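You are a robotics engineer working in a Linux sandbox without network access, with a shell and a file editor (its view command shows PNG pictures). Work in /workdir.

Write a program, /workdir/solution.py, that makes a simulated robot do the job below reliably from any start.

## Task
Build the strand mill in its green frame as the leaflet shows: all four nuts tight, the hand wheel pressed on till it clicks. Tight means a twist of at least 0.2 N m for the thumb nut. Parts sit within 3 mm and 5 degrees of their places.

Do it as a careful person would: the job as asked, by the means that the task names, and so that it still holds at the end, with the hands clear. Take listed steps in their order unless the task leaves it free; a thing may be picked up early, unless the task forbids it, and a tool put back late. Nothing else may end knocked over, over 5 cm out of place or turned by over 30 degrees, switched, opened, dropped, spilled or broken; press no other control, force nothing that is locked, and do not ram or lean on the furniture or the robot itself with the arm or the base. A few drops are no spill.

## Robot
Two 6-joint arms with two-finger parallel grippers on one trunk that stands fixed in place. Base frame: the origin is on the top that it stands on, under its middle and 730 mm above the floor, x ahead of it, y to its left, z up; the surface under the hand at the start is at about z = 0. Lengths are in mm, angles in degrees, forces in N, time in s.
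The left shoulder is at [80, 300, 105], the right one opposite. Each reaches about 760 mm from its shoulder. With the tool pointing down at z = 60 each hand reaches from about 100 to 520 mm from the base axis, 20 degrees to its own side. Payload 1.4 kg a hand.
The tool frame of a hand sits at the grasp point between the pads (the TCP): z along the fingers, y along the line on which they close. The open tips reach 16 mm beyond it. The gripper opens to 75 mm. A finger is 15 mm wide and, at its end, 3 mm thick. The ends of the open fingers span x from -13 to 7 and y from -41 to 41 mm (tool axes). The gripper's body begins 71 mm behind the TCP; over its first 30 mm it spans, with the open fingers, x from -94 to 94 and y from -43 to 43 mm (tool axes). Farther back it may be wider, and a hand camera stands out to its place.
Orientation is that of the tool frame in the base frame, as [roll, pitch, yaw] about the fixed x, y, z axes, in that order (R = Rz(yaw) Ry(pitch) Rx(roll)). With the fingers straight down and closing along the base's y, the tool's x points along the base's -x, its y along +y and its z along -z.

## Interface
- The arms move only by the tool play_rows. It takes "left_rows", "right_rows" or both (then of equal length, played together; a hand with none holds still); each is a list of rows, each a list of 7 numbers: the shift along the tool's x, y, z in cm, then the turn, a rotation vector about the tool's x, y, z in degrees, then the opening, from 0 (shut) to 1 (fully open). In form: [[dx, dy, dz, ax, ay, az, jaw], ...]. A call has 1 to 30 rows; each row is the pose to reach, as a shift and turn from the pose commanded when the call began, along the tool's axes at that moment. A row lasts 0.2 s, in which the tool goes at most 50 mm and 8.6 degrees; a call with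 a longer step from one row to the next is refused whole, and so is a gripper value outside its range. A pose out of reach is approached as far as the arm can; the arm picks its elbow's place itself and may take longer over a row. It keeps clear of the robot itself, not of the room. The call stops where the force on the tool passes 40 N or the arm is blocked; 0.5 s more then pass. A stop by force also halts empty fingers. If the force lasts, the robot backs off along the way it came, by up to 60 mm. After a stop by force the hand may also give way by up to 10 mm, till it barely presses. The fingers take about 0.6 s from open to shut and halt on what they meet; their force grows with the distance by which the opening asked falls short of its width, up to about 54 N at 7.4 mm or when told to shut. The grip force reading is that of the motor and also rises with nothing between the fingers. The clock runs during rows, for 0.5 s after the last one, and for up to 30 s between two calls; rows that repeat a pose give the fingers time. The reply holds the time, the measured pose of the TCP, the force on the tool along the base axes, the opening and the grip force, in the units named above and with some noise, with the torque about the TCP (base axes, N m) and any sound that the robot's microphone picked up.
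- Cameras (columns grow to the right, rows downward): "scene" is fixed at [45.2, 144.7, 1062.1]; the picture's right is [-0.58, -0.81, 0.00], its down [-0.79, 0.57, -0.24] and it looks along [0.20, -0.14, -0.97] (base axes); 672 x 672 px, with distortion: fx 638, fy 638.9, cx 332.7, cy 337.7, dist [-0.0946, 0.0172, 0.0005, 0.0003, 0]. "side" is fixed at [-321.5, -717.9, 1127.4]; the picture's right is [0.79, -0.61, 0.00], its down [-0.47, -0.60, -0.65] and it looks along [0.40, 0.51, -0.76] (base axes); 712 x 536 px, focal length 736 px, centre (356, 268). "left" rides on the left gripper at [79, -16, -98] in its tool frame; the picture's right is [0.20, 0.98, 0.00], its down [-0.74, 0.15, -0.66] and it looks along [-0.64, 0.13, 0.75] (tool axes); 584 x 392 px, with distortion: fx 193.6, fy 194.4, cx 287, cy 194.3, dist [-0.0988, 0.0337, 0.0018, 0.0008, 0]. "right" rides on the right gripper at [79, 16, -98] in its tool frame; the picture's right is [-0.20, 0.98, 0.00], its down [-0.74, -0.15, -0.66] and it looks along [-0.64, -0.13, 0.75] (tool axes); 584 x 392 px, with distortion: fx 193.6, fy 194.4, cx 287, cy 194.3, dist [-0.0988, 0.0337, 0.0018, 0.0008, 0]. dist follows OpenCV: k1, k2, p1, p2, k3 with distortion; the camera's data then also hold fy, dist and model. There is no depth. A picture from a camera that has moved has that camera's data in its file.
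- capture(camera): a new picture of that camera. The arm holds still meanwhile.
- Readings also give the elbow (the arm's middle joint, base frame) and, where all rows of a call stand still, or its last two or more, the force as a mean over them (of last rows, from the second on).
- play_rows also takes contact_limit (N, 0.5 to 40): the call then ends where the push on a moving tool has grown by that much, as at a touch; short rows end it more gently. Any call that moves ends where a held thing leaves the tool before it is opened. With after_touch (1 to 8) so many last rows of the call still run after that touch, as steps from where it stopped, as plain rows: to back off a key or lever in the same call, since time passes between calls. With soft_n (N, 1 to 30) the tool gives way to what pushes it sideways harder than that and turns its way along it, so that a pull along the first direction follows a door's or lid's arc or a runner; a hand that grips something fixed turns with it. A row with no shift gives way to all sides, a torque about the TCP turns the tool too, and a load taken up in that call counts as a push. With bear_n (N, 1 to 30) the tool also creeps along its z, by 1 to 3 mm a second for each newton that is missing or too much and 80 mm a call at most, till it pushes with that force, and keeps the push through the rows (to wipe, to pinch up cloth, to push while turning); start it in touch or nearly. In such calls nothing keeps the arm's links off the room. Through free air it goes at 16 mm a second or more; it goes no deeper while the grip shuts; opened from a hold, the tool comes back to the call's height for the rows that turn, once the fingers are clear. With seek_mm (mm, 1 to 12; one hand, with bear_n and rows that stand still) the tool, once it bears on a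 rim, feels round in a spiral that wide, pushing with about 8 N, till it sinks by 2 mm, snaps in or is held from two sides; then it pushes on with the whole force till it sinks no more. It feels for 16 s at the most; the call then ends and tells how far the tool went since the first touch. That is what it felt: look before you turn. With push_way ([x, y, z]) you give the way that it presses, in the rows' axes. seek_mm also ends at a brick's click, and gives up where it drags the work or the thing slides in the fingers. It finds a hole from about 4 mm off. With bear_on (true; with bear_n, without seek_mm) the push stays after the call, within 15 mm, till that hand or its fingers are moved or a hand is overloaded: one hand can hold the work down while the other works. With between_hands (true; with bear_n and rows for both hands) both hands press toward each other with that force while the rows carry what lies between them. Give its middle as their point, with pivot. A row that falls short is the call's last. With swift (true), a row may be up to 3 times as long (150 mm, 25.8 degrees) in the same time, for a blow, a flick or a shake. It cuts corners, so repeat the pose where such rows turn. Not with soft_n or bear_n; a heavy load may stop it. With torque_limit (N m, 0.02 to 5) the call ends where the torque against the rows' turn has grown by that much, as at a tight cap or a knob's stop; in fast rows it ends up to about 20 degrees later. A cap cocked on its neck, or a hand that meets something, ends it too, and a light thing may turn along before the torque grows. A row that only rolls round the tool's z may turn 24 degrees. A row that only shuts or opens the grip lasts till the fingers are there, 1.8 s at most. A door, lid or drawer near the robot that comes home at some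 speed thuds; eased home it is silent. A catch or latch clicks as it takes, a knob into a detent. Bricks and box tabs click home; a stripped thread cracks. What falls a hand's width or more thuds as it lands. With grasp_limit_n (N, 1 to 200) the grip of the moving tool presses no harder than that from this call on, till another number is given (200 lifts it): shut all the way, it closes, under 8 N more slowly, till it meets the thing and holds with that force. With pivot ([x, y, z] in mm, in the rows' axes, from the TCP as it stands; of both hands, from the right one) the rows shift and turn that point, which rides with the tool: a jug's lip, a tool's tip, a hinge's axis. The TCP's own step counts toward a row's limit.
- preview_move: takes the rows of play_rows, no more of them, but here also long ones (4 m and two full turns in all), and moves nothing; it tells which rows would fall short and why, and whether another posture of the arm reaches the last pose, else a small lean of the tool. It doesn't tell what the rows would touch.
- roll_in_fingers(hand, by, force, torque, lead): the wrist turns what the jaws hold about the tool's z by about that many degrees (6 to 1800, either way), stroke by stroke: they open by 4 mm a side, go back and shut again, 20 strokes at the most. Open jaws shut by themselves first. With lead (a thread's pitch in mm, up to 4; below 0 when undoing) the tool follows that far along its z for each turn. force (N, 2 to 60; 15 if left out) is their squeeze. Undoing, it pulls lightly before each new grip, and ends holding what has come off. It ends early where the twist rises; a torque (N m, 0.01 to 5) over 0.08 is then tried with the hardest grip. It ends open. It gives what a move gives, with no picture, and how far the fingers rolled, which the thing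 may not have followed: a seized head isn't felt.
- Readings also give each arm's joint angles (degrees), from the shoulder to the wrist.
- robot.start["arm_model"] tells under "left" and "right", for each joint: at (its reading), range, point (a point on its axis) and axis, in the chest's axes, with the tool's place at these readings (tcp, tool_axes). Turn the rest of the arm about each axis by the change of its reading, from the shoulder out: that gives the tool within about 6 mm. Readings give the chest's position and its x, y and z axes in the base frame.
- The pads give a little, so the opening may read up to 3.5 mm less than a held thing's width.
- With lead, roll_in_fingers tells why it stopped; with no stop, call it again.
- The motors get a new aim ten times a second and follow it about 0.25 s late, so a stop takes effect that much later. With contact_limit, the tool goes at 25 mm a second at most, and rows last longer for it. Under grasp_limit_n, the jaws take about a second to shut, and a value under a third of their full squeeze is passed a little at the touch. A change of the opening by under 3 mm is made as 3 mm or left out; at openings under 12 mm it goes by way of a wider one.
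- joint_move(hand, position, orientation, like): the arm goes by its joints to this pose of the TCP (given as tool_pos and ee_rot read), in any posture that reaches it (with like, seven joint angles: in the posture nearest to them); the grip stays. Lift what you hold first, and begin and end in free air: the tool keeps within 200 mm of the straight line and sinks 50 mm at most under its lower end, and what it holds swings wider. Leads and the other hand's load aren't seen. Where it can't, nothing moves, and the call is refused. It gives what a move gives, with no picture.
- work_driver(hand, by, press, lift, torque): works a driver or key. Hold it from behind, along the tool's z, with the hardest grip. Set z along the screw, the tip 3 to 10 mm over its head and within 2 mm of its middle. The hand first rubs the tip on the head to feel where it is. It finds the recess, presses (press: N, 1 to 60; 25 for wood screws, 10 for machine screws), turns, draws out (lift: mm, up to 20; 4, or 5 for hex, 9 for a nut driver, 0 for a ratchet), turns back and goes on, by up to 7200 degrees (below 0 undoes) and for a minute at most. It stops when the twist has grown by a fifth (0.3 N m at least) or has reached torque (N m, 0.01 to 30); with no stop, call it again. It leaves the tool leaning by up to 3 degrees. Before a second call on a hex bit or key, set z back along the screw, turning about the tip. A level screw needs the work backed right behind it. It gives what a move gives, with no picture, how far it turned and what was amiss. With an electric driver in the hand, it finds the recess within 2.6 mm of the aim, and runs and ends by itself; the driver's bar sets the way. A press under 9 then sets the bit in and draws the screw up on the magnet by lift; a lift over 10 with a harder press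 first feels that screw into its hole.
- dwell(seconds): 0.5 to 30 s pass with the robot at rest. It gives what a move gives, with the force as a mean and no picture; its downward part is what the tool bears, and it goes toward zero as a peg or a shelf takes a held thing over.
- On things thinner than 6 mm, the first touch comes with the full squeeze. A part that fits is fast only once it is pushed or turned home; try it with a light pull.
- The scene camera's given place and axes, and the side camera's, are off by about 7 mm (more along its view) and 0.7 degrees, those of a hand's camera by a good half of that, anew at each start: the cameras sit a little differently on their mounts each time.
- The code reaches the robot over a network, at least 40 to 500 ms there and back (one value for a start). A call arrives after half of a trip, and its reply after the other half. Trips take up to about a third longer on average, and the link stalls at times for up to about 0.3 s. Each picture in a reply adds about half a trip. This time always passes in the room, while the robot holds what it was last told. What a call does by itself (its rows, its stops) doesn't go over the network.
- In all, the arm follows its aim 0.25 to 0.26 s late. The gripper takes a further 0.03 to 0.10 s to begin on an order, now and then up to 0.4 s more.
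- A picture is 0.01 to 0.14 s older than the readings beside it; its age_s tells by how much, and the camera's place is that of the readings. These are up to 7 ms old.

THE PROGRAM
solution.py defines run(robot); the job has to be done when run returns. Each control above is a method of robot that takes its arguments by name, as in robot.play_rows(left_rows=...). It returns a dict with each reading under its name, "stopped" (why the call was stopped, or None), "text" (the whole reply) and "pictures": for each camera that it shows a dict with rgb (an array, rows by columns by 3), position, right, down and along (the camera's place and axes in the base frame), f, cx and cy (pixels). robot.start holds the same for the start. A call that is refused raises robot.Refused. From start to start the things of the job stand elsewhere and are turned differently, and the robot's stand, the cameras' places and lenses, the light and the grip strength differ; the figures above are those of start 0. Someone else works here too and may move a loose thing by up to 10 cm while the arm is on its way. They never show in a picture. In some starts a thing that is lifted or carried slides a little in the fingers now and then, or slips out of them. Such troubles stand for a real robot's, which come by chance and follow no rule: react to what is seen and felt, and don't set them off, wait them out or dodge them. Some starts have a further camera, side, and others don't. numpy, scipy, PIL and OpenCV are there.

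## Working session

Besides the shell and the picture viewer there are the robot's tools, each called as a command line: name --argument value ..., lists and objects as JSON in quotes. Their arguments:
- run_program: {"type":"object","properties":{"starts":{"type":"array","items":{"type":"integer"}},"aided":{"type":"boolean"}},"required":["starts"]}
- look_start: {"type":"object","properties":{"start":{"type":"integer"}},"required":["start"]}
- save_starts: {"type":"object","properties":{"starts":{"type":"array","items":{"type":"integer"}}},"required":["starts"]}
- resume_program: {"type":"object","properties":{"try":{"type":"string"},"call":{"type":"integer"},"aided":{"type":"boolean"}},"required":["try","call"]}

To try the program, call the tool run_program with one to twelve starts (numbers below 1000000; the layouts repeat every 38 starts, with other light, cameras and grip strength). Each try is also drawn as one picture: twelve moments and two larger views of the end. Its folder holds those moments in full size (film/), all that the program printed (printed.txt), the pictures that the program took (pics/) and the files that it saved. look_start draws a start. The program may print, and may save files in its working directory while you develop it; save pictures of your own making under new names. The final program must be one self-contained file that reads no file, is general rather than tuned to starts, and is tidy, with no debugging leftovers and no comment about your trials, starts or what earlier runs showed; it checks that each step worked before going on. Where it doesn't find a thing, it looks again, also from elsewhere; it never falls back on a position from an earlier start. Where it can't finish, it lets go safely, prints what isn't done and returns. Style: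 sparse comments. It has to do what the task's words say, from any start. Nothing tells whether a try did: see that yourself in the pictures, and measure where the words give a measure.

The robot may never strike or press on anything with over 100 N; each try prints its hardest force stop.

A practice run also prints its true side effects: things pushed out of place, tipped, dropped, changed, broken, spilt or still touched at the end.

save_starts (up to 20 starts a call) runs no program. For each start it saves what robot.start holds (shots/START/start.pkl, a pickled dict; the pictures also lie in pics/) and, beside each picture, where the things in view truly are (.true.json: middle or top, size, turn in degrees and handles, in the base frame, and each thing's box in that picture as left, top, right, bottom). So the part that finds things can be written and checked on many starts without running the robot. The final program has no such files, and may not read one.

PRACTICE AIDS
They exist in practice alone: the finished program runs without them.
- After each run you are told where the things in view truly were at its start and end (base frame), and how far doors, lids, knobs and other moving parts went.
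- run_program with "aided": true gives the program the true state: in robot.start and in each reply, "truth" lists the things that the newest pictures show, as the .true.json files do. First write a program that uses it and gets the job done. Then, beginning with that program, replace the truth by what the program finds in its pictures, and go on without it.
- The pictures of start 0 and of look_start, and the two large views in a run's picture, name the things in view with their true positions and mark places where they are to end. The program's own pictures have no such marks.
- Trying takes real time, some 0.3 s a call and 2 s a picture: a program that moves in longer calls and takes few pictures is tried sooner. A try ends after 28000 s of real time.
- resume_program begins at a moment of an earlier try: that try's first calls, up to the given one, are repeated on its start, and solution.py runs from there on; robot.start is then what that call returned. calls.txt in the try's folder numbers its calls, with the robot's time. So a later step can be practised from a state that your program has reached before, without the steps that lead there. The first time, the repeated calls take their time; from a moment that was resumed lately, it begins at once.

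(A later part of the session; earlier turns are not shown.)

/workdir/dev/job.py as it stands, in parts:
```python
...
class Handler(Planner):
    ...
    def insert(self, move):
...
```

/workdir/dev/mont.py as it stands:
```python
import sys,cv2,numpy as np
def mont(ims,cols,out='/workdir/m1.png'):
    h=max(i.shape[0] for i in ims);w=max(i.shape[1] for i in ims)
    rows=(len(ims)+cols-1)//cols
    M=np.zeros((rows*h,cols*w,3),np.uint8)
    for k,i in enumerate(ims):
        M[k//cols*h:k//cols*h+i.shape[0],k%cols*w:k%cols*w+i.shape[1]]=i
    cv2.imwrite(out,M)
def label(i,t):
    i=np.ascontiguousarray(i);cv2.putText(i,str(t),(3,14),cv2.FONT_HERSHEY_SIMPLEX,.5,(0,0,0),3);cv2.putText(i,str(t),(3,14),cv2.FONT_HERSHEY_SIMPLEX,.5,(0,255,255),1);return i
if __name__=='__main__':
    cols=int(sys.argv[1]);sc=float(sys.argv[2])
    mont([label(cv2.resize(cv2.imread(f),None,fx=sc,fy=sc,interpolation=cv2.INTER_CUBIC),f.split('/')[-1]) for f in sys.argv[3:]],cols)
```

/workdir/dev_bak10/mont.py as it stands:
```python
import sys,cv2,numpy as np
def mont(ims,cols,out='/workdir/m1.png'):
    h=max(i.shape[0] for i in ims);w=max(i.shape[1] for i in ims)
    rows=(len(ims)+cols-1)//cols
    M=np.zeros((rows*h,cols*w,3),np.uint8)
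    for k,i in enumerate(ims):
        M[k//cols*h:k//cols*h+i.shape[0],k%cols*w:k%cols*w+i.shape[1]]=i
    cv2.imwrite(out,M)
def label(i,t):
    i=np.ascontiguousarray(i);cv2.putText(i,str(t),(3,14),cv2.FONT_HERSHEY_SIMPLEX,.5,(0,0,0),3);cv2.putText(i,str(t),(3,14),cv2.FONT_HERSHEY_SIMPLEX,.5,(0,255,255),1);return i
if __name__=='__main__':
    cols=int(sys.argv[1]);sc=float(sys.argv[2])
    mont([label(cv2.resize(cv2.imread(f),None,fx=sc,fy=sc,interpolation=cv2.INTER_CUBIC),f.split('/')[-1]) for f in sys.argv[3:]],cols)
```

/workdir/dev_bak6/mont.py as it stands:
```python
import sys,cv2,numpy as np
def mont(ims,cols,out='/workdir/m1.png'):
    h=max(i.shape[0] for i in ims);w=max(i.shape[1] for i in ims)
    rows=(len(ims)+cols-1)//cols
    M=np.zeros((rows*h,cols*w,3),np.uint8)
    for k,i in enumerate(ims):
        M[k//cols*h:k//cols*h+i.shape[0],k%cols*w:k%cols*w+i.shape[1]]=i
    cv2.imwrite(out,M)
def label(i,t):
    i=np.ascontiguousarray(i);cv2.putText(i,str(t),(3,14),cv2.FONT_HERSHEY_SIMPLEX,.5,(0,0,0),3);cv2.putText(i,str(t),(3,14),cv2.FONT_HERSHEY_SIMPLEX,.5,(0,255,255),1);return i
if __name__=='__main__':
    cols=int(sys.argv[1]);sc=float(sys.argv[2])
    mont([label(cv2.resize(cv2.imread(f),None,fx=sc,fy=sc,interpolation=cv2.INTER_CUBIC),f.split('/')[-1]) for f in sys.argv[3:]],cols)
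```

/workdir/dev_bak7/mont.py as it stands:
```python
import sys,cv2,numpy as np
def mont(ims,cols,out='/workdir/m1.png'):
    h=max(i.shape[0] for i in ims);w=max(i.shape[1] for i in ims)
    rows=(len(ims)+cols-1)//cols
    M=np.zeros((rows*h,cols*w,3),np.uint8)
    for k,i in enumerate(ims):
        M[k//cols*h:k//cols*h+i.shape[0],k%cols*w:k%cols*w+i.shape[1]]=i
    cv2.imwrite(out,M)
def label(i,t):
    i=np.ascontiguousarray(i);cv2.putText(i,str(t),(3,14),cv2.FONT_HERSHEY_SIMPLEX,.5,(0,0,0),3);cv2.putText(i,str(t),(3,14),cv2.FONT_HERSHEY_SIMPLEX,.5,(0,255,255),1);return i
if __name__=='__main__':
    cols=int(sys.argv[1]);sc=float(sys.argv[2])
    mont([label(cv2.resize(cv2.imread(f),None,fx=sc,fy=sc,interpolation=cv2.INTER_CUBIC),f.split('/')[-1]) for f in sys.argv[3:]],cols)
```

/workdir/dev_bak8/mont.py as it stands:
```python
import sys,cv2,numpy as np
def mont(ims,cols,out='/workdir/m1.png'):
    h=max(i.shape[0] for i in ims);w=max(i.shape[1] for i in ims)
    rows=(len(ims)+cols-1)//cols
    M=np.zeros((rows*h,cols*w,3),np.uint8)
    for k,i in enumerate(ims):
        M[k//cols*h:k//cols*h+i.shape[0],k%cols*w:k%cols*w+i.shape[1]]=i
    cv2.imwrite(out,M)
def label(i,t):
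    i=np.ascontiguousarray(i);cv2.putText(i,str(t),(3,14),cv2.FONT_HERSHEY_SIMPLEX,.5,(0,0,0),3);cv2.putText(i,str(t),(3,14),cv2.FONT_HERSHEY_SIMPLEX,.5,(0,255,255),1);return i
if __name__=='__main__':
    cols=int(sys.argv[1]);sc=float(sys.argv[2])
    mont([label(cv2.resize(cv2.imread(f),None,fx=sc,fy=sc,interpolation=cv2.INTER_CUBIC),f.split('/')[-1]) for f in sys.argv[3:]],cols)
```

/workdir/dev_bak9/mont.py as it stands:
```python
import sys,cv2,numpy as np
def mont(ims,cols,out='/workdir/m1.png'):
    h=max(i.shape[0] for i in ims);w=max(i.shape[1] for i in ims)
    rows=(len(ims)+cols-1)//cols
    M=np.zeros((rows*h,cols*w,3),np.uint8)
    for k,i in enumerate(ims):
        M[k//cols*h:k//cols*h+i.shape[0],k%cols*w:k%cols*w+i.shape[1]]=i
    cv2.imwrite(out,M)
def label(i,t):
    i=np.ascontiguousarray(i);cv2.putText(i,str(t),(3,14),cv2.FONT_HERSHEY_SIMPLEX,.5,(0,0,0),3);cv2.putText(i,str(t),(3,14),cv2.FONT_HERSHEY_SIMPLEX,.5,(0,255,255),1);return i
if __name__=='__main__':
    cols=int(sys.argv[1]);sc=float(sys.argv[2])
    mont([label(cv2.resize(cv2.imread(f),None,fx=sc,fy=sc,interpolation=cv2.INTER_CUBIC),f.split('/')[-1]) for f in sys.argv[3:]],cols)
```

run_program --starts '[304,307]' --aided true

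```text
start 304: the program ran to its end; ended at 2200 s after 1162 calls; force stops 0; side effects: none; picture: runs/051_start304/film.png
truly, at the start (base frame, mm): brass bearing block middle [187.0, 70.0, 13.0], turned -85.0 degrees; black spacer block middle [121.0, 129.0, 16.0], turned -109.0 degrees; brass bearing block middle [382.0, 41.0, 13.0], turned -79.0 degrees; brass bearing block middle [121.0, 46.0, 13.0], turned 6.0 degrees; black spacer block middle [95.0, -152.0, 16.0], turned 145.0 degrees; brass bearing block middle [285.0, 135.0, 13.0], turned -94.0 degrees; steel roller middle [253.0, 234.0, 25.0], turned 0.0 degrees; red rubber roller middle [317.0, 245.0, 25.0], turned 0.0 degrees; clamp bar middle [365.0, -246.0, 18.0], turned -90.0 degrees; clamp bar middle [365.0, -304.0, 18.0], turned -90.0 degrees; blue strand guide middle [335.0, -410.0, 46.0], turned -90.0 degrees; thumb nut middle [493.0, -278.0, 8.0], turned 157.0 degrees; thumb nut middle [406.0, -181.0, 8.0], turned -20.0 degrees; thumb nut middle [241.0, 37.0, 8.0], turned 27.0 degrees; thumb nut middle [132.0, -243.0, 8.0], turned 78.0 degrees; wooden hand wheel middle [228.0, -381.0, 16.0], turned -35.0 degrees
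truly, at the end (base frame, mm): brass bearing block middle [335.0, -135.0, 115.0], turned -90.0 degrees; black spacer block middle [335.0, -45.0, 87.0], turned 90.0 degrees; brass bearing block middle [335.0, -45.0, 58.0], turned 90.0 degrees; brass bearing block middle [335.0, -135.0, 58.0], turned -90.0 degrees; black spacer block middle [335.0, -135.0, 87.0], turned 90.0 degrees; brass bearing block middle [335.0, -45.0, 115.0], turned -90.0 degrees; steel roller middle [335.0, -99.0, 71.0], turned -180.0 degrees; red rubber roller middle [335.0, -91.0, 102.0], turned 0.0 degrees; clamp bar middle [334.0, -45.0, 132.0], turned -90.0 degrees; clamp bar middle [334.0, -135.0, 132.0], turned -91.0 degrees; blue strand guide middle [277.0, -90.0, 57.0], turned 90.0 degrees; thumb nut middle [361.0, -135.0, 144.0], turned 110.0 degrees; thumb nut middle [361.0, -45.0, 144.0], turned -160.0 degrees; thumb nut middle [309.0, -135.0, 144.0], turned -22.0 degrees; thumb nut middle [309.0, -45.0, 144.0], turned 180.0 degrees; wooden hand wheel middle [335.0, -169.0, 71.0], turned 180.0 degrees
!stopped 39 stopped in row 13 (right hand): the held thing left the tool; the commanded pose is now the measured
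!sound 39 thud
TROUBLE 39 the right arm stopped in row 13 (right hand): the held thing left the tool; the commanded 
forget brass block [  3.23 -46.63 178.2 ] 40
part brass block [ 75.78 -12.9   13.  ] -106 -1.0 0.51 0.65 43
!stopped 122 stopped in row 4 (left hand): the held thing left the tool; the commanded pose is now the measured o
TROUBLE 122 the left arm stopped in row 4 (left hand): the held thing left the tool; the commanded pos
forget brass block [ 59.16 195.85  46.49] 122
part brass block [ 89.27 145.64  13.  ] -167 -1.0 0.55 0.45 125
doubt lower left brass block 0.46 n8 [-0.04  0.14 -1.42] 171
!stopped 323 stopped in row 5 (left hand): the held thing left the tool; the commanded pose is now the measured o
TROUBLE 323 the left arm stopped in row 5 (left hand): the held thing left the tool; the commanded pos
forget red roller [-16.7  335.44  54.6 ] 323
part red roller [-17.65 332.79  25.9 ] -4 1.0 0.50 0.70 327
TROUBLE 401 there is no way to take a brass block
slid brass block 493 [ 2.88  0.03 -4.76 -0.26  4.78 -0.45]
set down brass block [-64.33 490.28] -3 505
peck front left thumb nut [0. 0.] [ 3.24 -0.57] 0.5 991
!sound 1124 snap
done 16 of 16
calls 1162 cpu 165

start 307: the program ran to its end; ended at 1944 s after 1085 calls; force stops 0; side effects: none; picture: runs/051_start307/film.png
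truly, at the start (base frame, mm): brass bearing block middle [383.0, 419.0, 13.0], turned -139.0 degrees; black spacer block middle [166.0, 208.0, 16.0], turned -63.0 degrees; brass bearing block middle [457.0, 274.0, 13.0], turned -147.0 degrees; brass bearing block middle [462.0, 202.0, 13.0], turned 20.0 degrees; black spacer block middle [501.0, 235.0, 16.0], turned 53.0 degrees; brass bearing block middle [571.0, 242.0, 13.0], turned -102.0 degrees; steel roller middle [557.0, 411.0, 25.0], turned -45.0 degrees; red rubber roller middle [610.0, 373.0, 25.0], turned -45.0 degrees; clamp bar middle [296.0, -8.0, 18.0], turned -135.0 degrees; clamp bar middle [255.0, -49.0, 18.0], turned -135.0 degrees; blue strand guide middle [159.0, -103.0, 46.0], turned -135.0 degrees; thumb nut middle [190.0, 360.0, 8.0], turned 107.0 degrees; thumb nut middle [303.0, 338.0, 8.0], turned 9.0 degrees; thumb nut middle [205.0, -216.0, 8.0], turned -92.0 degrees; thumb nut middle [254.0, 172.0, 8.0], turned 159.0 degrees; wooden hand wheel middle [87.0, 121.0, 16.0], turned -98.0 degrees
truly, at the end (base frame, mm): brass bearing block middle [353.0, 92.0, 58.0], turned -135.0 degrees; black spacer block middle [418.0, 156.0, 87.0], turned -135.0 degrees; brass bearing block middle [418.0, 156.0, 115.0], turned -135.0 degrees; brass bearing block middle [418.0, 156.0, 58.0], turned 45.0 degrees; black spacer block middle [353.0, 92.0, 87.0], turned 45.0 degrees; brass bearing block middle [353.0, 92.0, 115.0], turned -135.0 degrees; steel roller middle [379.0, 117.0, 71.0], turned 135.0 degrees; red rubber roller middle [386.0, 124.0, 102.0], turned 135.0 degrees; clamp bar middle [418.0, 155.0, 132.0], turned -135.0 degrees; clamp bar middle [354.0, 91.0, 132.0], turned -135.0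 degrees; blue strand guide middle [343.0, 166.0, 57.0], turned 45.0 degrees; thumb nut middle [372.0, 74.0, 144.0], turned -69.0 degrees; thumb nut middle [399.0, 174.0, 144.0], turned -38.0 degrees; thumb nut middle [436.0, 137.0, 144.0], turned -130.0 degrees; thumb nut middle [335.0, 110.0, 144.0], turned -171.0 degrees; wooden hand wheel middle [329.0, 68.0, 71.0], turned -45.0 degrees
rocked lower right brass block 3 57 0.6 83
!stopped 406 stopped in row 3 (left hand): the held thing left the tool; the commanded pose is now the measured o
TROUBLE 406 the left arm stopped in row 3 (left hand): the held thing left the tool; the commanded pos
forget clamp bar [  36.91 -157.1   123.  ] 406
part clamp bar [  24.97 -161.22   12.3 ] 15 1.0 0.71 0.83 409
slid clamp bar 426 [ 5.16 -0.01 -1.08  0.08 -0.37  0.37]
peck back right thumb nut [0. 0.] [ 0.54 -0.24] 0.3 733
slid thumb nut 857 [ 1.12  0.11 -1.26 -0.11 -1.42  0.02]
set down thumb nut [ -95.86 -195.2 ] -7 867
peck back left thumb nut [0. 0.] [ 0.33 -0.35] 0.1 897
!sound 1041 snap
peck strand guide [0. 0.] [ 0.98 -0.15] -3.4 1074
done 16 of 16
calls 1085 cpu 86
```

```bash
cd /workdir/runs/050_start304; ls pics | grep png | sort -n | awk -F_ '$1>1018 && $1<1130' | tr '\n' ' '; echo; awk '$1>1000 && $1<1100' calls.txt | awk '{printf "%s %s %s; ", $1,$2,substr($4,1,4)}'; echo; cd ../050_start307;  ls pics | grep png | sort -n | awk -F_ '$1>820 && $1<1100' | tr '\n' ' '; cd /workdir/dev; cat plan.py
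```

```text
1051_right.png 1066_right.png 1068_right.png 1071_right.png 1074_right.png 1077_right.png 1081_scene.png 1083_right.png 1085_right.png 1088_scene.png 1091_scene.png 1094_right.png 1096_right.png 1098_right.png 1100_right.png 1102_scene.png 1104_right.png 1106_right.png 1109_scene.png 1112_scene.png 1115_right.png 1117_right.png 1119_right.png 1121_right.png 1123_right.png 1125_right.png 1128_left.png 
1001 1957.0 capt; 1002 1958.6 play; 1003 1959.9 play; 1004 1960.2 capt; 1005 1962.1 play; 1006 1963.3 play; 1007 1963.6 capt; 1008 1965.4 play; 1009 1967.0 play; 1010 1967.3 capt; 1011 1979.5 play; 1012 1980.5 join; 1013 1986.9 play; 1014 1987.2 capt; 1015 1992.4 play; 1016 1992.7 capt; 1017 1997.6 play; 1018 1997.9 capt; 1019 2001.3 play; 1020 2006.5 play; 1021 2006.8 capt; 1022 2011.2 play; 1023 2015.2 play; 1024 2015.5 capt; 1025 2018.8 play; 1026 2021.8 play; 1027 2022.1 capt; 1028 2025.4 play; 1029 2025.7 capt; 1030 2030.0 play; 1031 2030.3 capt; 1032 2036.7 play; 1033 2037.0 capt; 1034 2043.6 play; 1035 2044.0 capt; 1036 2049.2 play; 1037 2049.5 capt; 1038 2054.3 play; 1039 2054.6 capt; 1040 2058.1 play; 1041 2063.4 play; 1042 2063.7 capt; 1043 2068.0 play; 1044 2072.0 play; 1045 2072.4 capt; 1046 2075.7 play; 1047 2078.8 play; 1048 2079.1 capt; 1049 2083.2 play; 1050 2083.6 capt; 1051 2087.3 play; 1052 2087.6 capt; 1053 2090.9 play; 1054 2091.3 capt; 1055 2095.4 play; 1056 2095.7 capt; 1057 2098.5 play; 1058 2098.8 capt; 1059 2102.3 play; 1060 2106.9 play; 1061 2107.3 capt; 1062 2110.2 play; 1063 2110.5 capt; 1064 2116.1 play; 1065 2121.8 play; 1066 2122.1 capt; 1067 2129.0 play; 1068 2129.3 capt; 1069 2133.7 play; 1070 2134.0 capt; 1071 2136.6 play; 1072 2136.9 capt; 1073 2139.7 play; 1074 2145.3 play; 1075 2145.7 capt; 1076 2149.9 play; 1077 2150.2 capt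; 1078 2153.0 play; 1079 2153.3 capt; 1080 2157.5 play; 1081 2160.6 play; 1082 2161.0 capt; 1083 2164.3 play; 1084 2167.7 play; 1085 2168.0 capt; 1086 2170.7 play; 1087 2171.0 capt; 1088 2174.7 play; 1089 2175.0 capt; 1090 2176.4 play; 1091 2177.6 play; 1092 2181.5 play; 1093 2181.8 capt; 1094 2185.1 play; 1095 2187.9 play; 1096 2188.2 capt; 1097 2192.4 play; 1098 2196.3 play; 1099 2196.6 capt; 
821_right.png 833_left.png 839_left.png 913_left.png 919_left.png 923_left.png 928_left.png 931_left.png 933_left.png 947_left.png 949_left.png 951_left.png 953_left.png 955_left.png 958_left.png 960_left.png 972_left.png 974_left.png 976_left.png 979_left.png 983_left.png 986_left.png 989_left.png 1003_left.png 1005_left.png 1007_left.png 1010_left.png 1015_left.png 1018_left.png 1020_left.png 1035_left.png 1037_left.png 1039_left.png 1042_left.png 1044_left.png 1047_left.png 1049_left.png 1061_left.png 1063_left.png 1065_left.png 1067_left.png 1071_left.png 1075_left.png 1077_left.png 1089_left.png 1091_left.png 1093_left.png 1095_left.png 1098_left.png 
# ---------------------------------------------------------------- choosing how to take a part

LIFT = 32.0
SKEWS = np.array([pose(R=rot((a, b, c)))
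                  for a, b in ((0, 0), (11, 0), (-11, 0), (0, 11), (0, -11)) for c in (0, 15, -15)])
RAKES = np.array([pose(R=rot(EY * ahead) @ rot(EX * aside) @ rot(EZ * spin) @ DOWN)
                  for ahead in range(-45, 46, 15) for aside in range(-30, 31, 15) for spin in (0, 180)])
TILTS = np.array([[pose(R=rot(way * angle)) for way in (EX, -EX, EY, -EY)] for angle in range(0, 61, 6)])


class Seat:
    """Where a part belongs. Distances count back against the way in: where the part meets the seat's mouth, where it
    is clear of the frame, from where it may slide in alone, and where it stops till it is turned or pressed."""

    def __init__(self, name, kind, T, mouth, clear, fall=0.0, stop=0.0, way=-EZ):
        self.name, self.kind, self.T, self.way = name, kind, T, way
        self.mouth, self.clear, self.fall, self.stop = mouth, clear, fall, stop
        self.part, self.done = None, False

    def out(self, T, distance):
        return shifted(T, -self.way * distance)


def seats():
    """The leaflet's steps in order, each a list of places to fill."""
    towers = (("left", TOWER_Y), ("right", -TOWER_Y))
    return [
        [Seat(f"lower {n} brass block", BRASS, pose((0, y, 58.3)), 83, 99, 24) for n, y in towers],
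        [Seat("steel roller", STEEL, pose((0, 0, 71)), 15, 86, 6)],
        [Seat(f"{n} spacer block", SPACER, pose((0, y, 86.8)), 57, 73, 12) for n, y in towers],
        [Seat("red roller", RED, pose((0, 0, 102)), 15, 56, 3)],
        [Seat(f"upper {n} brass block", BRASS, pose((0, y, 115.3), rot(OVER)), 26, 42, 9) for n, y in towers],
        [Seat(f"{n} clamp bar", BAR, pose((0, y, 132.3)), 19, 33, 6) for n, y in towers],
        [Seat(f"{m} {n} thumb nut", NUT, pose((x, y, 144.3)), 11, 27, stop=5.7)
         for m, x in (("back", STUD_X), ("front", -STUD_X)) for n, y in towers],
        [Seat("hand wheel", WHEEL, pose((0, SHAFT_END - 9.5, 71), rot((90, 0, 0))), 15, 31, stop=2, way=EY)],
        [Seat("strand guide", GUIDE, pose((POCKET_X, 0, 57)), 16, 31, 6)]]


def tightness(room):
    return np.where(room > 1.2, np.maximum(8 - room, 0) ** 2 / 7, np.inf)


def opening(width, play=16):
    return np.minimum(75.0, width + play)


def skewed(T):
    """Poses that the fingers may take a part to be in, as it will give way to them."""
    return pose(T[:3, 3]) @ SKEWS @ pose(R=T[:3, :3])


def tipped(kind, place, rest):
    """Poses on the table from which a part falls into a rest."""
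    poses = place @ TILTS @ rest
    poses[..., 2, 3] -= carry(poses, kind.corners)[..., 2].min(-1)
    heights = poses[..., 2, :] @ (*kind.solids[0].points.mean(0), 1)
    rising = np.minimum.accumulate(np.diff(heights, axis=0)) > 0
    return np.vstack([poses[0, :1]] + [poses[k][rising[k + 1]] for k in (3, 8)])


def rakes(part, bearing, gap):
    """Poses of the hand, fingertips just over the table, from which it pushes a part that way, and their overhang."""
    place = flat(*part.T[:2, 3], 0, bearing)
    corners = carry(inv(place) @ part.T, part.kind.corners)
    tips = carry(RAKES, np.vstack([hull(FINGERS[side]).wires[True] + EY * side * gap / 2 for side in (-1, 1)]))
    top = corners[:, 2].max()
    heights = tips[..., 2] - tips[..., 2].min(1, keepdims=True) + np.clip(0.3 * top, 2.5, 8)
    high, low = (np.where(heights < z, tips[..., 0], -np.inf).max(1) for z in (top + 2, 4 + 0.3 * top))
    tools = RAKES.copy()
    behind, aside = corners[:, 0].min() - 6 - high, (TIP - PAD) * -RAKES[:, 1, 2]
    tools[:, :3, 3] = np.c_[behind, aside, (heights - tips[..., 2])[:, 0]]
    return place @ tools, high - low


class Ends:
    """The grasps of a part at one end of a move: costs by posture at once, and by room as they are asked for.
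    Where the part may have several poses, the others cost so much for each degree from the first."""

    def __init__(self, arm, room, kind, poses, seat=None, held=False, among=True, price=1.0):
        self.arm, self.room, self.kind, self.seat = arm, room, kind, seat
        self.grasps, self.widths, self.extra = (inv(arm.grip)[None], [arm.width], 0) if held else (
            kind.grasps, kind.widths, kind.costs)
        poses = np.reshape(poses, (-1, 4, 4))
        self.T, self.same, self.poses = poses[0], np.tile(kind.same, (len(poses), 1, 1)), product(poses, kind.same)
        self.tools = self.poses[:, None] @ self.grasps
        self.costs = np.full(self.tools.shape[:2], np.inf)
        self.checked, self.falls = np.zeros(self.costs.shape, bool), np.zeros(self.costs.shape)
        usable = (self.tools[..., 2, 2] < -0.2) & among
        if usable.any():
            self.costs[usable] = self.posture_costs(self.tools[usable], (usable * self.widths)[usable])
            self.costs += np.repeat(price * norm(rotvec(inv(poses[0]) @ poses), axis=1), len(kind.same))[:, None]

    def posture_costs(self, tools, widths):
        arm, seat = self.arm, self.seat
        costs = (np.degrees(np.arccos(np.minimum(-tools[:, 2, 2], 1))) / 28) ** 2
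        if seat and seat.kind is WHEEL:
            wrist = levers(arm.solve(tools, rough=True), seat.way @ arm.foot[:3, :3])[:, 3:]
            costs = costs / 4 + (norm(wrist, axis=1) / 0.06) ** 2
        safe, sure = arm.own_room(arm.solve(tools, rough=True), opening(widths, self.room.play))
        costs += np.where(sure > 1, 30 * ramp(safe, 25, -20), np.inf)
        costs += 8 * ramp(tools[:, 2, 0], 0.1, 0.7) + arm.qualms(tools)
        way, marks = (seat.way, (0, seat.mouth + 4, seat.clear)) if seat else (-EZ, (0, LIFT))
        return costs + np.max([posture_cost(arm.solve(shifted(tools, -way * d), rough=True)) for d in marks], 0)

    def check(self, k, g):
        T, width, seat = self.tools[k, g], self.widths[g], self.seat
        self.checked[k, g] = True
        if not seat:
            tools = np.array([shifted(T, EZ * z) for z in (LIFT, 15, 1.5)])
            gap = opening(width, 0.75 * self.room.play)
            self.costs[k, g] += tightness(self.room.clearance(self.arm, tools, gap, enough=1.2).min())
            self.costs[k, g] += 20 * ramp(self.room.distance(SIGHT_LINE, tools).min(), 4, -1)
            if self.costs[k, g] < np.inf and not self.arm.allows(tools, gap, 1 + 2 * self.room.care):
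                self.costs[k, g] = np.inf
            return
        heights = np.r_[np.arange(0, seat.fall + 1, 3), np.linspace(seat.fall, seat.clear, 5)[1:]]
        tools = np.array([seat.out(T, d) for d in heights])
        enough = np.where(heights >= seat.fall, 1.2, -np.inf)
        rooms = np.minimum.accumulate(self.room.clearance(self.arm, tools, width + 6, enough=enough)[::-1])[::-1]
        costs = (tightness(rooms) + heights / 3)[heights <= seat.fall]
        self.costs[k, g] += costs.min()
        self.falls[k, g] = heights[costs.argmin()]


class Move:
    """The cheapest grasp that suits both ends. grasp is the hand's pose in the part, T the part's at the far end,
    and rest the part's once it is let go."""

    def __init__(self, part=None, pick=None, put=None, budget=np.inf):
        self.cost, self.part = np.inf, part
        ends = [end for end in (put, pick) if end]
        while ends:
            total = sum(end.costs.min(0) for end in ends) + put.extra
            g = total.argmin()
            if not total[g] < budget:
                break
            ways = [end.costs[:, g].argmin() for end in ends]
            unchecked = [(end, k) for end, k in zip(ends, ways) if not end.checked[k, g]]
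            if unchecked:
                unchecked[0][0].check(unchecked[0][1], g)
                continue
            same = pick.same[ways[1]] if pick else np.eye(4)
            self.cost, self.arm, self.seat, self.width = total[g], put.arm, put.seat, put.widths[g]
            self.grip, self.fall = inv(same @ put.grasps[g]), put.falls[ways[0], g]
            self.T, self.rest = put.poses[ways[0]] @ inv(same), put.T @ put.same[ways[0]] @ inv(same)
            if pick:
                self.grasp, self.gap = inv(part.T) @ pick.tools[ways[1], g], opening(self.width, pick.room.play)
            break

    def __lt__(self, other):
        return self.cost < other.cost


class Planner(Bench):
    def stations(self, part, arms, count=4):
        """Free places on the table that suit these arms."""
        spots = np.mgrid[130:431:25, -400:401:25, 12:13].reshape(3, -1).T
        spots = carry(self.arms[0].origin @ inv(self.arms[0].base), spots)
        items = [(FRAME, np.eye(4))] + self.things([part]) + self.robot_items(parked=True)
        items += [(LEAFLET, self.leaflet)] * (self.leaflet is not None)
        free = np.min([hull(solids).distance(carry(inv(T), spots)[:, None], 200) for solids, T in items], 0)
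        free -= min(45, norm(part.kind.corners, axis=1).max())
        cost = np.where(free > 14, (np.maximum(70 - free, 0) / 25) ** 2, np.inf)
        cost += 6 * ramp(norm(spots, axis=1), 190, 110)
        cost += sum(((norm(spots[:, :2] - arm.foot[:2, 3], axis=1) - 290) / 70) ** 2 for arm in arms)
        chosen = []
        for k in np.argsort(cost)[:np.isfinite(cost).sum()]:
            if len(chosen) < count and all(norm(spots[k] - p) > 60 for p in chosen):
                chosen.append(spots[k])
        return chosen

    def direct(self, parts, empty, arms):
        """The best move of one of the parts straight into one of the empty seats."""
        best = Move()
        for part, arm in itertools.product(parts, arms):
            room = self.room(arm, [part])
            pick = None if arm.part else Ends(arm, room, part.kind, part.T)
            for seat in empty:
                best = min(best, Move(part, pick, Ends(arm, room, part.kind, seat.T, seat, not pick), best.cost))
        return best

    def relay(self, part, empty, budget=np.inf, onward=True, skew=False):
        """The best move to a place on the table from which the part can go on to a seat, or lies a better way up."""
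        kind, best = part.kind, Move()
        rooms = {arm: self.room(arm, [part]) for arm in self.arms}
        picks = {arm: None for arm in self.arms if arm.part} or {
            arm: Ends(arm, rooms[arm], kind, skewed(part.T) if skew else part.T) for arm in self.arms}
        puts = {arm: [Ends(arm, rooms[arm], kind, seat.T, seat) for seat in empty] for arm in self.arms if onward}
        pairs = itertools.product(picks, self.arms) if onward else zip(picks, picks)
        routes = [(first, second, spot) for first, second in pairs for spot in self.stations(part, {first, second})]
        wanted = empty[0].T if kind is BRASS and empty else kind.rests[0]
        extras = [kind.turnover(rest, part.T if onward or not empty else wanted) / 4
                  + 25 * part.shifts * (kind.turnover(rest, part.T) < 25 and not onward) for rest in kind.rests]
        for extra, rest in sorted(zip(extras, kind.rests), key=lambda pair: pair[0]):
            options = []
            for (first, second, spot), yaw in itertools.product(routes, kind.yaws(rest, 30)):
                pick, poses = picks[first], tipped(kind, flat(*spot[:2], 0, yaw), rest)
                if extra + 6 > budget or rooms[first].distance(kind.solids, shifted(poses[:1], EZ * 10), False)[0] < 9:
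                    continue
                taking = pick.costs.min(0) if pick else 0.0
                down = Ends(first, rooms[first], kind, poses if kind.turnover(rest, part.T) > 25 else poses[0],
                            held=not pick, among=np.isfinite(taking), price=0.25)
                bound, up, later = (taking + down.costs.min(0) + down.extra).min(), None, 0.0
                if bound + extra < budget:
                    if onward:
                        up = Ends(second, rooms[second], kind, poses[0])
                        later = min((up.costs.min(0) + put.costs.min(0) + up.extra).min() for put in puts[second])
                    options.append((bound + later + extra, later + extra, pick, down, up))
            for bound, later, pick, down, up in sorted(options, key=lambda option: option[0]):
                if not bound < budget - 2:
                    break
                move = Move(part, pick, down, budget - later)
                move.cost += extra
                if onward and move.cost < np.inf:
                    move.cost += min(Move(part, up, put, budget - move.cost) for put in puts[up.arm]).cost
                best = min(best, move)
                budget = min(budget, best.cost)
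        return best

    def nudge(self, part):
        """The best push along the table that brings a hemmed-in part to where it is easy to take:
        cost, arm, the hand's first pose, the part's shift, and the opening."""
        kind, best = part.kind, (np.inf,)
        gap, rooms = min(25.0, kind.widths.min() / 2 + 2), {arm: self.room(arm, [part]) for arm in self.arms}
        for arm, bearing in itertools.product(self.arms, range(0, 360, 15)):
            room, way = rooms[arm], rot(EZ * bearing) @ EX
            if way[0] < -0.1 and carry(inv(arm.foot), part.T[:3, 3])[0] < 120:
                continue
            tools, costs = rakes(part, bearing, gap)
            costs = costs / 3 + (tools[:, 2, 1] / 0.3) ** 2 + (tools[:, 2, 0] / 0.5) ** 2 + arm.qualms(tools)
            worst, need = np.zeros(len(tools)), min(4, room.distance(kind.solids, shifted(part.T, EZ * 5)[None])[0] - 1)
            for length, lift in [(-6, LIFT), (-6, 12)] + [(length, 0) for length in range(-6, 130, 12)]:
                left = np.flatnonzero(costs + worst + length / 8 < best[0])
                place = shifted(part.T, way * max(length, 0))
                if not len(left) or room.distance(kind.solids, shifted(place, EZ * 5)[None])[0] < need:
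                    break
                at = shifted(tools[left], way * (length + 6) + EZ * lift)
                worst[left] = np.maximum(worst[left], posture_cost(arm.solve(at, rough=True)) + 2 * tightness(
                    room.clearance(arm, shifted(at, EZ), gap, fine=False)))
                cost = (costs + worst).min() + length / 8
                if length > 0 and length % 24 == 18 and cost < best[0]:
                    budget = min(25, best[0] - cost)
                    later = min(Move(part, None, Ends(a, rooms[a], kind, place), budget) for a in self.arms).cost
                    while (costs + worst).min() + length / 8 + later < best[0]:
                        k = (costs + worst).argmin()
                        path = np.array([shifted(tools[k], d) for d in (EZ * LIFT, EZ * 15, EZ, way * 20)])
                        if arm.allows(path, gap, 2):
                            best = costs[k] + worst[k] + length / 8 + later, arm, tools[k], way * length, gap
                        else:
                            costs[k] = np.inf
        return best

    def plan(self, parts, empty):
        """The best next move for the empty seats; a block is turned right over only where no other will do."""
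        suited = [part for part in parts if part.kind is not BRASS or BRASS.turnover(part.T, empty[0].T) < 135]
        if 0 < len(suited) < len(parts):
            best = self.plan(suited, empty)
            if best.cost < np.inf:
                return best
        best = self.direct(parts, empty, [arm for arm in self.arms if arm.part] or self.arms)
        for limit, onward, skew in ((24, True, False), (70, True, True), (999, False, True)):
            for part in parts:
                if best.cost > limit:
                    move = self.relay(part, empty, best.cost - 12, onward, skew)
                    move.cost += 12
                    best = min(best, move)
        return best
```

```bash
cd /workdir/runs/050_start307/pics; python3 /workdir/dev/mont.py 4 0.68 913_left.png 919_left.png 923_left.png 928_left.png 931_left.png 933_left.png 947_left.png 949_left.png 951_left.png 953_left.png 955_left.png 958_left.png 960_left.png 972_left.png 974_left.png 976_left.png 979_left.png 983_left.png 986_left.png 989_left.png; ls | grep png | sort -n | awk -F_ '$1>690 && $1<915' | tr '\n' ' '
```

```text
692_left.png 696_left.png 705_left.png 713_left.png 787_left.png 793_right.png 798_right.png 802_right.png 806_right.png 809_right.png 816_right.png 821_right.png 833_left.png 839_left.png 913_left.png 
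```

View /workdir/m1.png

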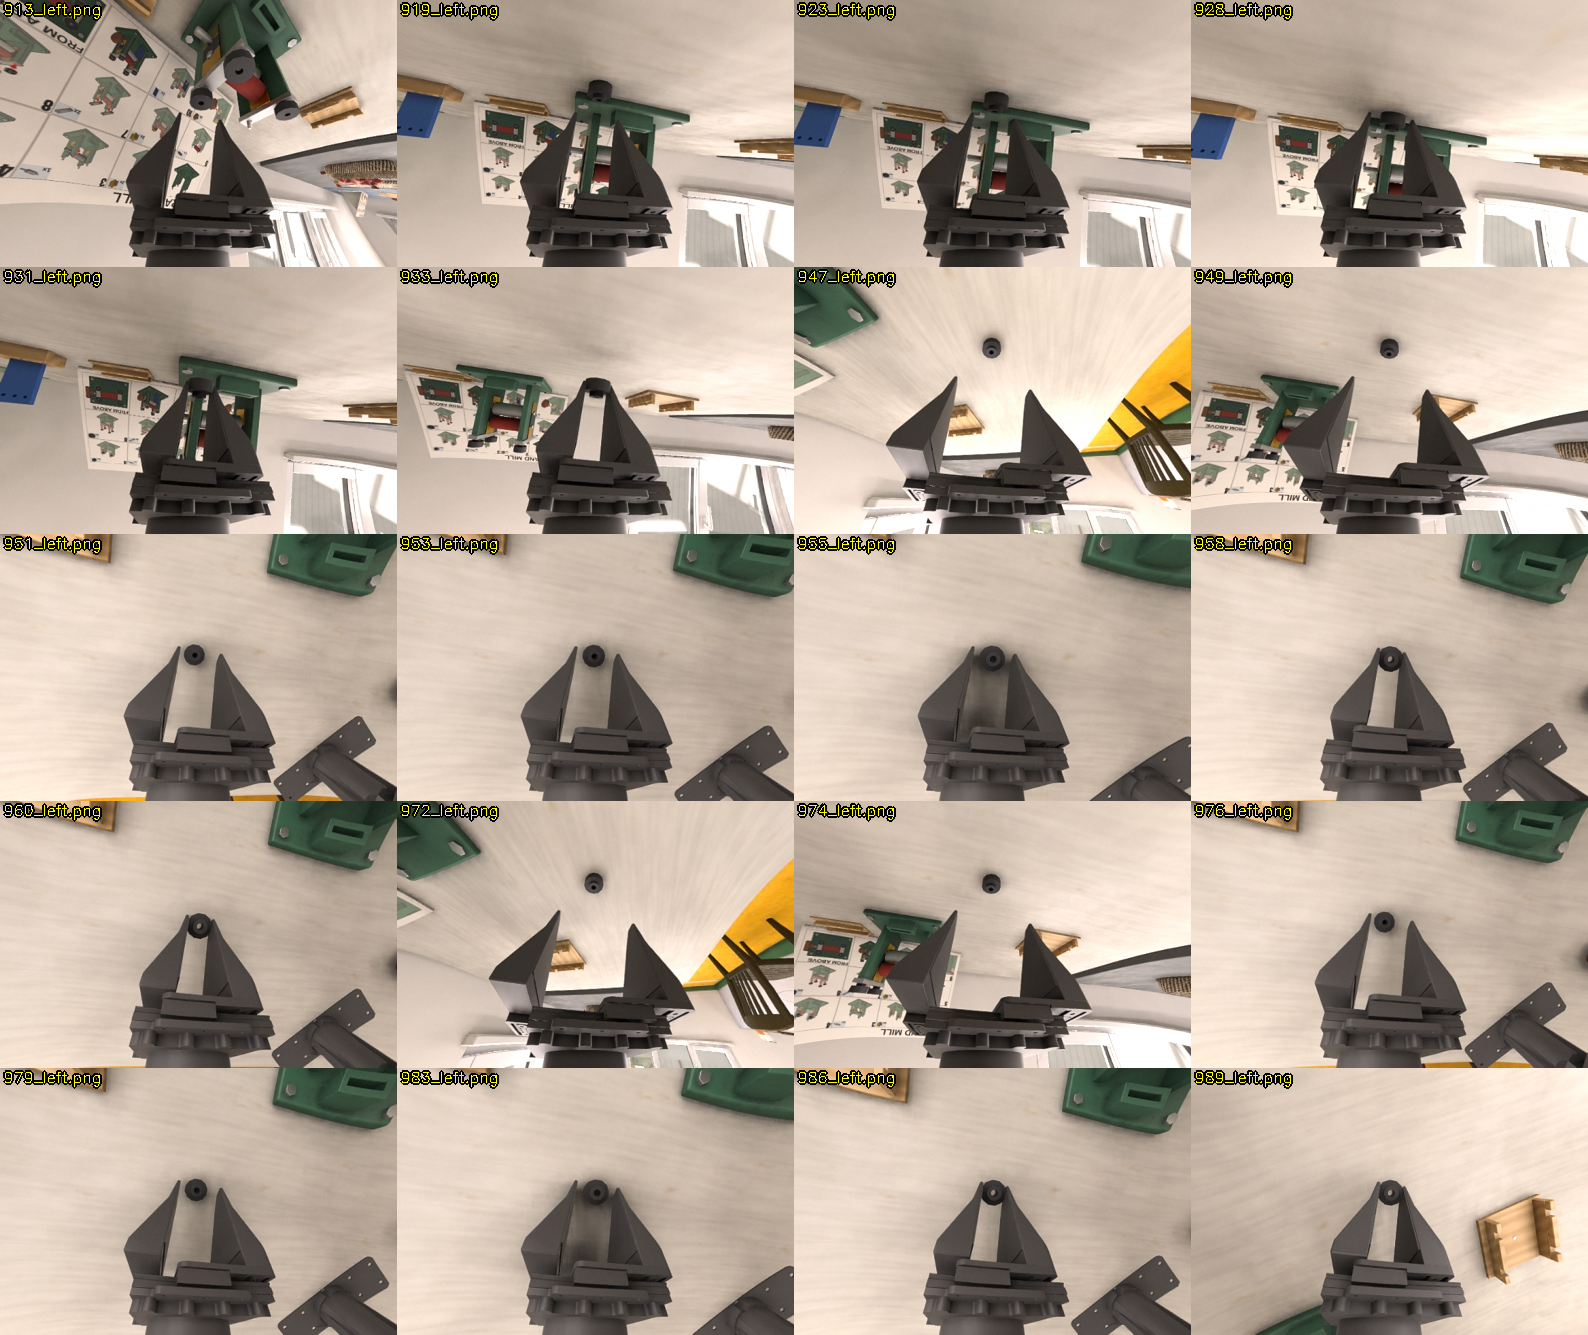

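```bash
cd /workdir/dev; cat room.py; grep -n "^plan thumb\|^# \|^stroke\|leaflet" ../runs/051_start307/out.txt | tail -32; grep -n "LEAFLET" parts.py find.py; sed -n '/^def find_leaflet/,/^def /p' find.py
```

```text
# ---------------------------------------------------------------- keeping clear

class Hull:
    """Convex solids as planes, corners and points along their edges."""

    def __init__(self, solids, spacing=8):
        self.planes = [np.c_[s.normals, -s.offsets].astype(np.float32) for s in solids]
        self.corners = np.vstack([s.points for s in solids])
        self.lo, self.hi = self.corners.min(0), self.corners.max(0)
        self.wires = {fine: wire(solids, spacing * (1 if fine else 2.5)) for fine in (False, True)}

    def distance(self, points, horizon):
        """For each set of points, how near it comes."""
        flatted = points.reshape(-1, 3)
        near = np.flatnonzero(((flatted > self.lo - horizon) & (flatted < self.hi + horizon)).all(1))
        out = np.full(len(flatted), horizon, np.float32)
        if len(near):
            lifted = np.vstack([flatted[near].T, np.ones(len(near))]).astype(np.float32)
            out[near] = np.minimum(np.min([(planes @ lifted).max(0) for planes in self.planes], 0), horizon)
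        return out.reshape(points.shape[:-1]).min(-1)


# The wall behind the table, the window sill, and the neighbouring tables' things.
BEYOND = [[box((385, 600), pm(900), (0, 900))], [box((320, 600), (500, 900), (0, 300))]] + [
    [box(pm(600), (s * 740, s * 900), (0, 240))] for s in (-1, 1)]
HULLS = {}


def hull(solids):
    if id(solids) not in HULLS:
        HULLS[id(solids)] = solids, Hull(solids, 4 if solids in FINGERS.values() else 20 if solids in LIMBS else 8)
    return HULLS[id(solids)][1]


class Room:
    """The table and a list of (solids, pose, room to leave) as obstacles. Care, from 1 down, scales the room that the
    arm wants, and how much wider than a part the fingers open."""
    HORIZON = 24

    def __init__(self, items, floor=0.0, care=1.0):
        self.floor, self.care, self.play = floor, care, 3 + 13 * care
        self.items = [(hull(solids), inv(T), pad) for solids, T, pad in items]
        corners = [carry(T, hull(solids).corners) for solids, T, _ in items]
        self.corners = corners
        self.lo = np.array([c.min(0) - pad for c, (_, _, pad) in zip(corners, items)])
        self.hi = np.array([c.max(0) + pad for c, (_, _, pad) in zip(corners, items)])

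    def distance(self, solids, poses, fine=True, want=0):
        """How much room, over what it wants, a body has in each pose."""
        body, horizon = hull(solids), self.HORIZON + want
        cloud = carry(poses, body.wires[fine])
        out = np.minimum(cloud[..., 2].min(1) - self.floor, horizon)
        lo, hi = cloud.min(1)[:, None] - horizon, cloud.max(1)[:, None] + horizon
        near = ((self.lo < hi) & (self.hi > lo)).all(2)
        for k in np.flatnonzero(near.any(0)):
            (other, into, pad), rows = self.items[k], near[:, k]
            out[rows] = np.min([out[rows], other.distance(carry(into, cloud[rows]), horizon + pad) - pad,
                                body.distance(carry(inv(poses[rows]), self.corners[k]), horizon + pad) - pad], 0)
        return out - want

    def clearance(self, arm, tools, gap, held=None, fine=True, enough=-np.inf):
        """The room that the arm has at each tool pose; held is (solids, pose in the tool)."""
        tools = np.reshape(tools, (-1, 4, 4))
        links = arm.foot @ chain(joints(inv(arm.foot) @ tools))
        bodies = [(PALM, tools, 3), (WRIST, tools, 6)]
        bodies += [(FINGERS[side], tools @ pose(EY * side * gap / 2), 0) for side in (-1, 1)]
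        bodies += [(LIMBS[k], links[:, k], 10) for k in (3, 2)] + ([(held[0], tools @ held[1], 0)] if held else [])
        room = np.full(len(tools), float(self.HORIZON))
        for solids, poses, want in bodies:
            room = np.minimum(room, self.distance(solids, poses, fine, want * self.care))
            if np.any(room < enough):
                return room
        return np.minimum(room, arm.own_room(arm.solve(tools, rough=True), gap)[1])
431:plan thumb nut [-124.67  -66.03    8.  ] left front right thumb nut 4 0.0
436:# 456 done t=642
437:plan thumb nut [-127.6   -59.58    8.  ] left front right thumb nut 4 0.0
455:# 487 done t=674
456:stroke front right thumb nut left 19 lean 10
484:# 565 done t=896
485:plan thumb nut [-210.4   90.3    8. ] left front left thumb nut 4 0.0
489:# 578 done t=904
490:plan thumb nut [-211.33   92.57    8.  ] left front left thumb nut 4 0.0
508:# 611 done t=938
509:stroke front left thumb nut left 19 lean 15
538:# 690 done t=1164
539:plan thumb nut [-304.01   28.28    8.  ] left back right thumb nut 10 0.0
543:# 698 done t=1170
544:plan thumb nut [-305.64   26.85    8.  ] left back right thumb nut 12 0.0
566:# 741 done t=1214
567:stroke back right thumb nut left 19 lean 20
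596:# 820 done t=1436
597:plan thumb nut [ 113.26 -365.05    8.  ] right None 32 0.0
601:# 830 done t=1455
602:plan thumb nut [ 112.53 -371.55    8.  ] right None 31 0.0
612:# 870 done t=1504
613:plan thumb nut [ -95.86 -195.2     8.  ] left back left thumb nut 5 0.0
617:# 874 done t=1518
618:plan thumb nut [ -95.98 -192.59    8.  ] left back left thumb nut 5 0.0
641:# 906 done t=1558
642:stroke back left thumb nut left 19 lean 25
671:# 988 done t=1784
676:# 994 done t=1800
717:# 1044 done t=1864
721:# 1049 done t=1894
752:# 1084 done t=1939
find.py:6:LEAFLET = [prism([(-6, 0), (195, 0), (195, 30), (150, 272), (136, 272)], -213, 213, "steel", axis=1)]
def find_leaflet(shots):
    places = np.mgrid[70:330:12, -330:330:12, -28:29:7].reshape(3, -1).T.astype(float)
    places = places[np.argsort(-sum(leaflet_merit(shot, places) for shot in shots))[:20]]
    places = (places[:, None] + np.mgrid[-8:9:4, -8:9:4, -4:5:2].reshape(3, -1).T).reshape(-1, 3)
    merits = sum(leaflet_merit(shot, places) for shot in shots)
    x, y, yaw = places[merits.argmax()]
    return flat(x, y, 0, yaw), merits.max()


def find_holder(shot, holder, allowed):
```

```bash
cd /workdir/dev; cat parts.py; cd ../runs/050_start307/pics; python3 - <<'E'
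import cv2,sys
sys.path.insert(0,'/workdir/dev')
from mont import *
ims=[]
for n,c in ((919,(297,135)),(923,(295,150)),(931,(295,180)),(947,(290,120)),(949,(290,120)),(951,(285,178)),(955,(290,183)),(958,(290,183)),(972,(290,120)),(974,(290,120))):
    im=cv2.imread(f'{n}_left.png');x,y=c
    im=im[y-35:y+35,x-35:x+35].astype(float)
    im=(255*(im/255)**0.6).astype('uint8')
    ims.append(label(cv2.resize(im,None,fx=4,fy=4,interpolation=cv2.INTER_CUBIC),n))
mont(ims,5)
E
```

```text
# ---------------------------------------------------------------- the kit, in the mill's axes:
# x from the guide's pocket toward the towers, y along the rollers (the wheel is at -y), z up

TOWER_Y, STUD_X, SLOT_Z, POST_Z, STUD_Z, POCKET_X = 45.0, 26.0, 45.3, 128.3, 147.2, -58.0
SHAFT_END = -78.5
TIP, PAD = 16.0, 6.0


def frame_shape():
    solids = [box((-74.8, 49.8), pm(79.8), (0.6, 11.2), "green", bevel=1.5),
              box((-68, -48), pm(27), (11.2, 31.9), "green", bevel=1.5,
                  cuts=[box((-61.6, -54.4), pm(20.6), (16, 31.9))])]
    for s in (-1, 1):
        ys = s * 39, s * 51
        solids.append(box(pm(37), ys, (11.2, SLOT_Z), "green", bevel=1.5))
        for t in (-1, 1):
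            solids += [box((t * 10.3, t * 37), ys, (SLOT_Z, POST_Z), "green", bevel=1.5),
                       prism(ring(t * STUD_X, s * TOWER_Y, 2.9, 16), POST_Z, STUD_Z, "steel"),
                       prism(ring(t * 50.5 - 12.5, s * 68, 6.7, 6), 11.2, 15.9, "steel")]
    return solids


def block_shape(height, paint, grooves):
    cuts = [box((s * 9.9, s * 14.4), pm(6.42), pm(height / 2)) for s in (-1, 1)]
    cuts += [prism([(x, s * (height / 2 + z)) for x, z in ring(0, 0, 5.5, 20) if z < 1e-6], *pm(9.35), axis=1)
             for s in grooves]
    return [box(pm(14.4), pm(9.35), pm(height / 2), paint, bevel=0.4, cuts=cuts)]


def roller_shape(paint, end):
    return [prism(ring(0, 0, 15, 32), -34, 34, paint, axis=1, bevel=0.5),
            prism(ring(0, 0, 5), end, 56.5, "steel", axis=1, bevel=0.8)]


def bore(x, y, r, lo, hi, axis=2):
    return prism(ring(x, y, r, 16), lo, hi, axis=axis)


FRAME = frame_shape()
CRADLE = [box(pm(55), pm(60), (0, 6), "wood")] + [
    box(pm(52), (s * 42, s * 50), (6, 26), "wood",
        cuts=[box((x - 6, x + 6), (s * 42, s * 50), (20, 26)) for x in pm(32)])
    for s in (-1, 1)]
RACK = [box(pm(29), pm(52), (0, 4.6), "wood")] + [box((s * 12, s * 18), pm(50), (4.6, 14), "wood") for s in (-1, 1)]
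STAND = [box(pm(16), pm(36), (0, 19.8), "wood", bevel=1)]


def turns(axis, count):
    return np.array([pose(R=rot(axis * 360 * k / count)) for k in range(count)])


def product(a, b):
    return (a[:, None] @ b).reshape(-1, 4, 4)


class Kind:
    """A sort of part: its shape, the turns that leave it the same, how it can lie and how it can be pinched."""

    def __init__(self, name, solids, same, rests, pinches, mass=0.0):
        self.name, self.solids, self.same, self.mass = name, solids, same, mass
        self.paint = solids[0].paint
        self.corners = np.vstack([s.points for s in solids])
        self.size = norm(self.corners, axis=1).max()
        self.rests = [pose(EZ * -(self.corners @ rot(v).T)[:, 2].min(), rot(v)) for v in rests]
        grasps, widths, costs = [], [], []
        for axis, width, spot, cost in pinches:
            along = EY if axis[2] else EZ
            start = np.column_stack([np.cross(axis, along), axis, along])
            for angle in np.arange(0, 360, 7.5):
                R = rot(axis * angle) @ start
                grasps.append(pose(np.array(spot) - (TIP - PAD) * R[:, 2], R))
                widths.append(width)
                costs.append(cost)
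        self.grasps, self.widths, self.costs = np.array(grasps), np.array(widths), np.array(costs)

    def yaws(self, rest, step):
        """The headings that make a difference to a part that lies so."""
        up = rest[2, :3]
        return range(0, 360 // (self.same[:, :3, :3] @ up @ up > 0.999).sum(), step)

    def turnover(self, A, B):
        """The angle between the ways up of two poses of the part."""
        return np.degrees(np.arccos(np.clip(((A @ self.same)[:, 2, :3] @ B[2, :3]).max(), -1, 1)))

    def apart(self, A, B):
        """Distance and angle between two poses of the part."""
        return norm(A[:3, 3] - B[:3, 3]), norm(rotvec(inv(A) @ B @ self.same), axis=1).min()


def block_pinches(height, ends):
    return [(EY, 18.8, (0, 0, s * (height / 2 - depth)), 0.0) for s in ends for depth in (4, 7)] + [
        (EY, 18.8, (0, 0, 0), 0.5), (EX, 29, (0, 0, 0), 6.0), (EZ, height, (0, 0, 0), 6.0)]


HALF_Y, HALF_Z = turns(EY, 2), turns(EZ, 2)
UPRIGHT, OVER, ON_X, ON_Y = (0, 0, 0), (0, 180, 0), (0, 90, 0), (90, 0, 0)
BRASS = Kind("brass block", block_shape(26, "brass", (1,)), HALF_Z, (UPRIGHT, OVER, ON_X, ON_Y),
             block_pinches(26, (1, -1)), 0.09)
SPACER = Kind("spacer block", block_shape(31, "black", (1, -1)), product(HALF_Z, HALF_Y), (UPRIGHT, ON_X, ON_Y),
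              block_pinches(31, (1,)))
STEEL = Kind("steel roller", roller_shape("steel", SHAFT_END), turns(EY, 36), (UPRIGHT,),
             [(s * EX, 30, (0, y, 0), abs(y) / 10) for s in (1, -1) for y in (0, -10, 10)], 0.4)
RED = Kind("red roller", roller_shape("red", -56.5), product(turns(EY, 36), HALF_Z), (UPRIGHT,),
           [(EX, 30, (0, y, 0), abs(y) / 10) for y in (0, -10, 10)], 0.12)
BAR = Kind("clamp bar", [box(pm(38), pm(9), pm(4), "steel", bevel=0.5,
                             cuts=[bore(x, 0, 3.9, -4, 4) for x in pm(STUD_X)])],
           product(HALF_Z, HALF_Y), (UPRIGHT, ON_Y),
           [(EY, 18, (0, 0, 3), 0.0), (EY, 18, (7, 0, 3), 4.0), (EY, 18, (0, 0, 5.5), 4.0), (EZ, 8, (0, 4, 0), 6.0)],
           0.08)
NUT = Kind("thumb nut", [prism(ring(0, 0, 13, 12, 15), -3, 8, "black", cuts=[bore(0, 0, 3.3, -3, 8)]),
                         prism(ring(0, 0, 7, 16), -8, -3, "black", cuts=[bore(0, 0, 3.3, -8, -3)])],
           turns(EZ, 24), (UPRIGHT, (42, 0, 0), ON_Y, OVER),
           [(EY, 25.1, (0, 0, 2), 0.0), (EY, 25.1, (0, 0, -1.5), 5.0)])
WHEEL = Kind("hand wheel", [prism(ring(0, 0, 27, 40), -7.5, 7.5, "brown", bevel=1.7),
                            prism(ring(0, 0, 11), -24.5, -7.5, "brown", bevel=1.9, cuts=[bore(0, 0, 5, -24.5, -7.5)])],
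             turns(EZ, 36), (UPRIGHT, (46, 0, 0), ON_Y, OVER), [(EY, 54, (0, 0, 0), 0.0), (EY, 22, (0, 0, -18), 12.0)])
GUIDE = Kind("strand guide", [box(pm(3), pm(20), pm(41), "blue", bevel=0.5,
                                  cuts=[bore(y, 30, 2.25, -3, 3, axis=0) for y in (-12, 0, 12)])],
             HALF_Z, (ON_X, ON_Y), [(EY, 40, (x, 0, z), x) for x in (0, 4.5, 6.5) for z in (32, 20)]
             + [(EX, 6, (0, 0, 30), 1.0), (EX, 6, (0, 10, 20), 6.0)])
```

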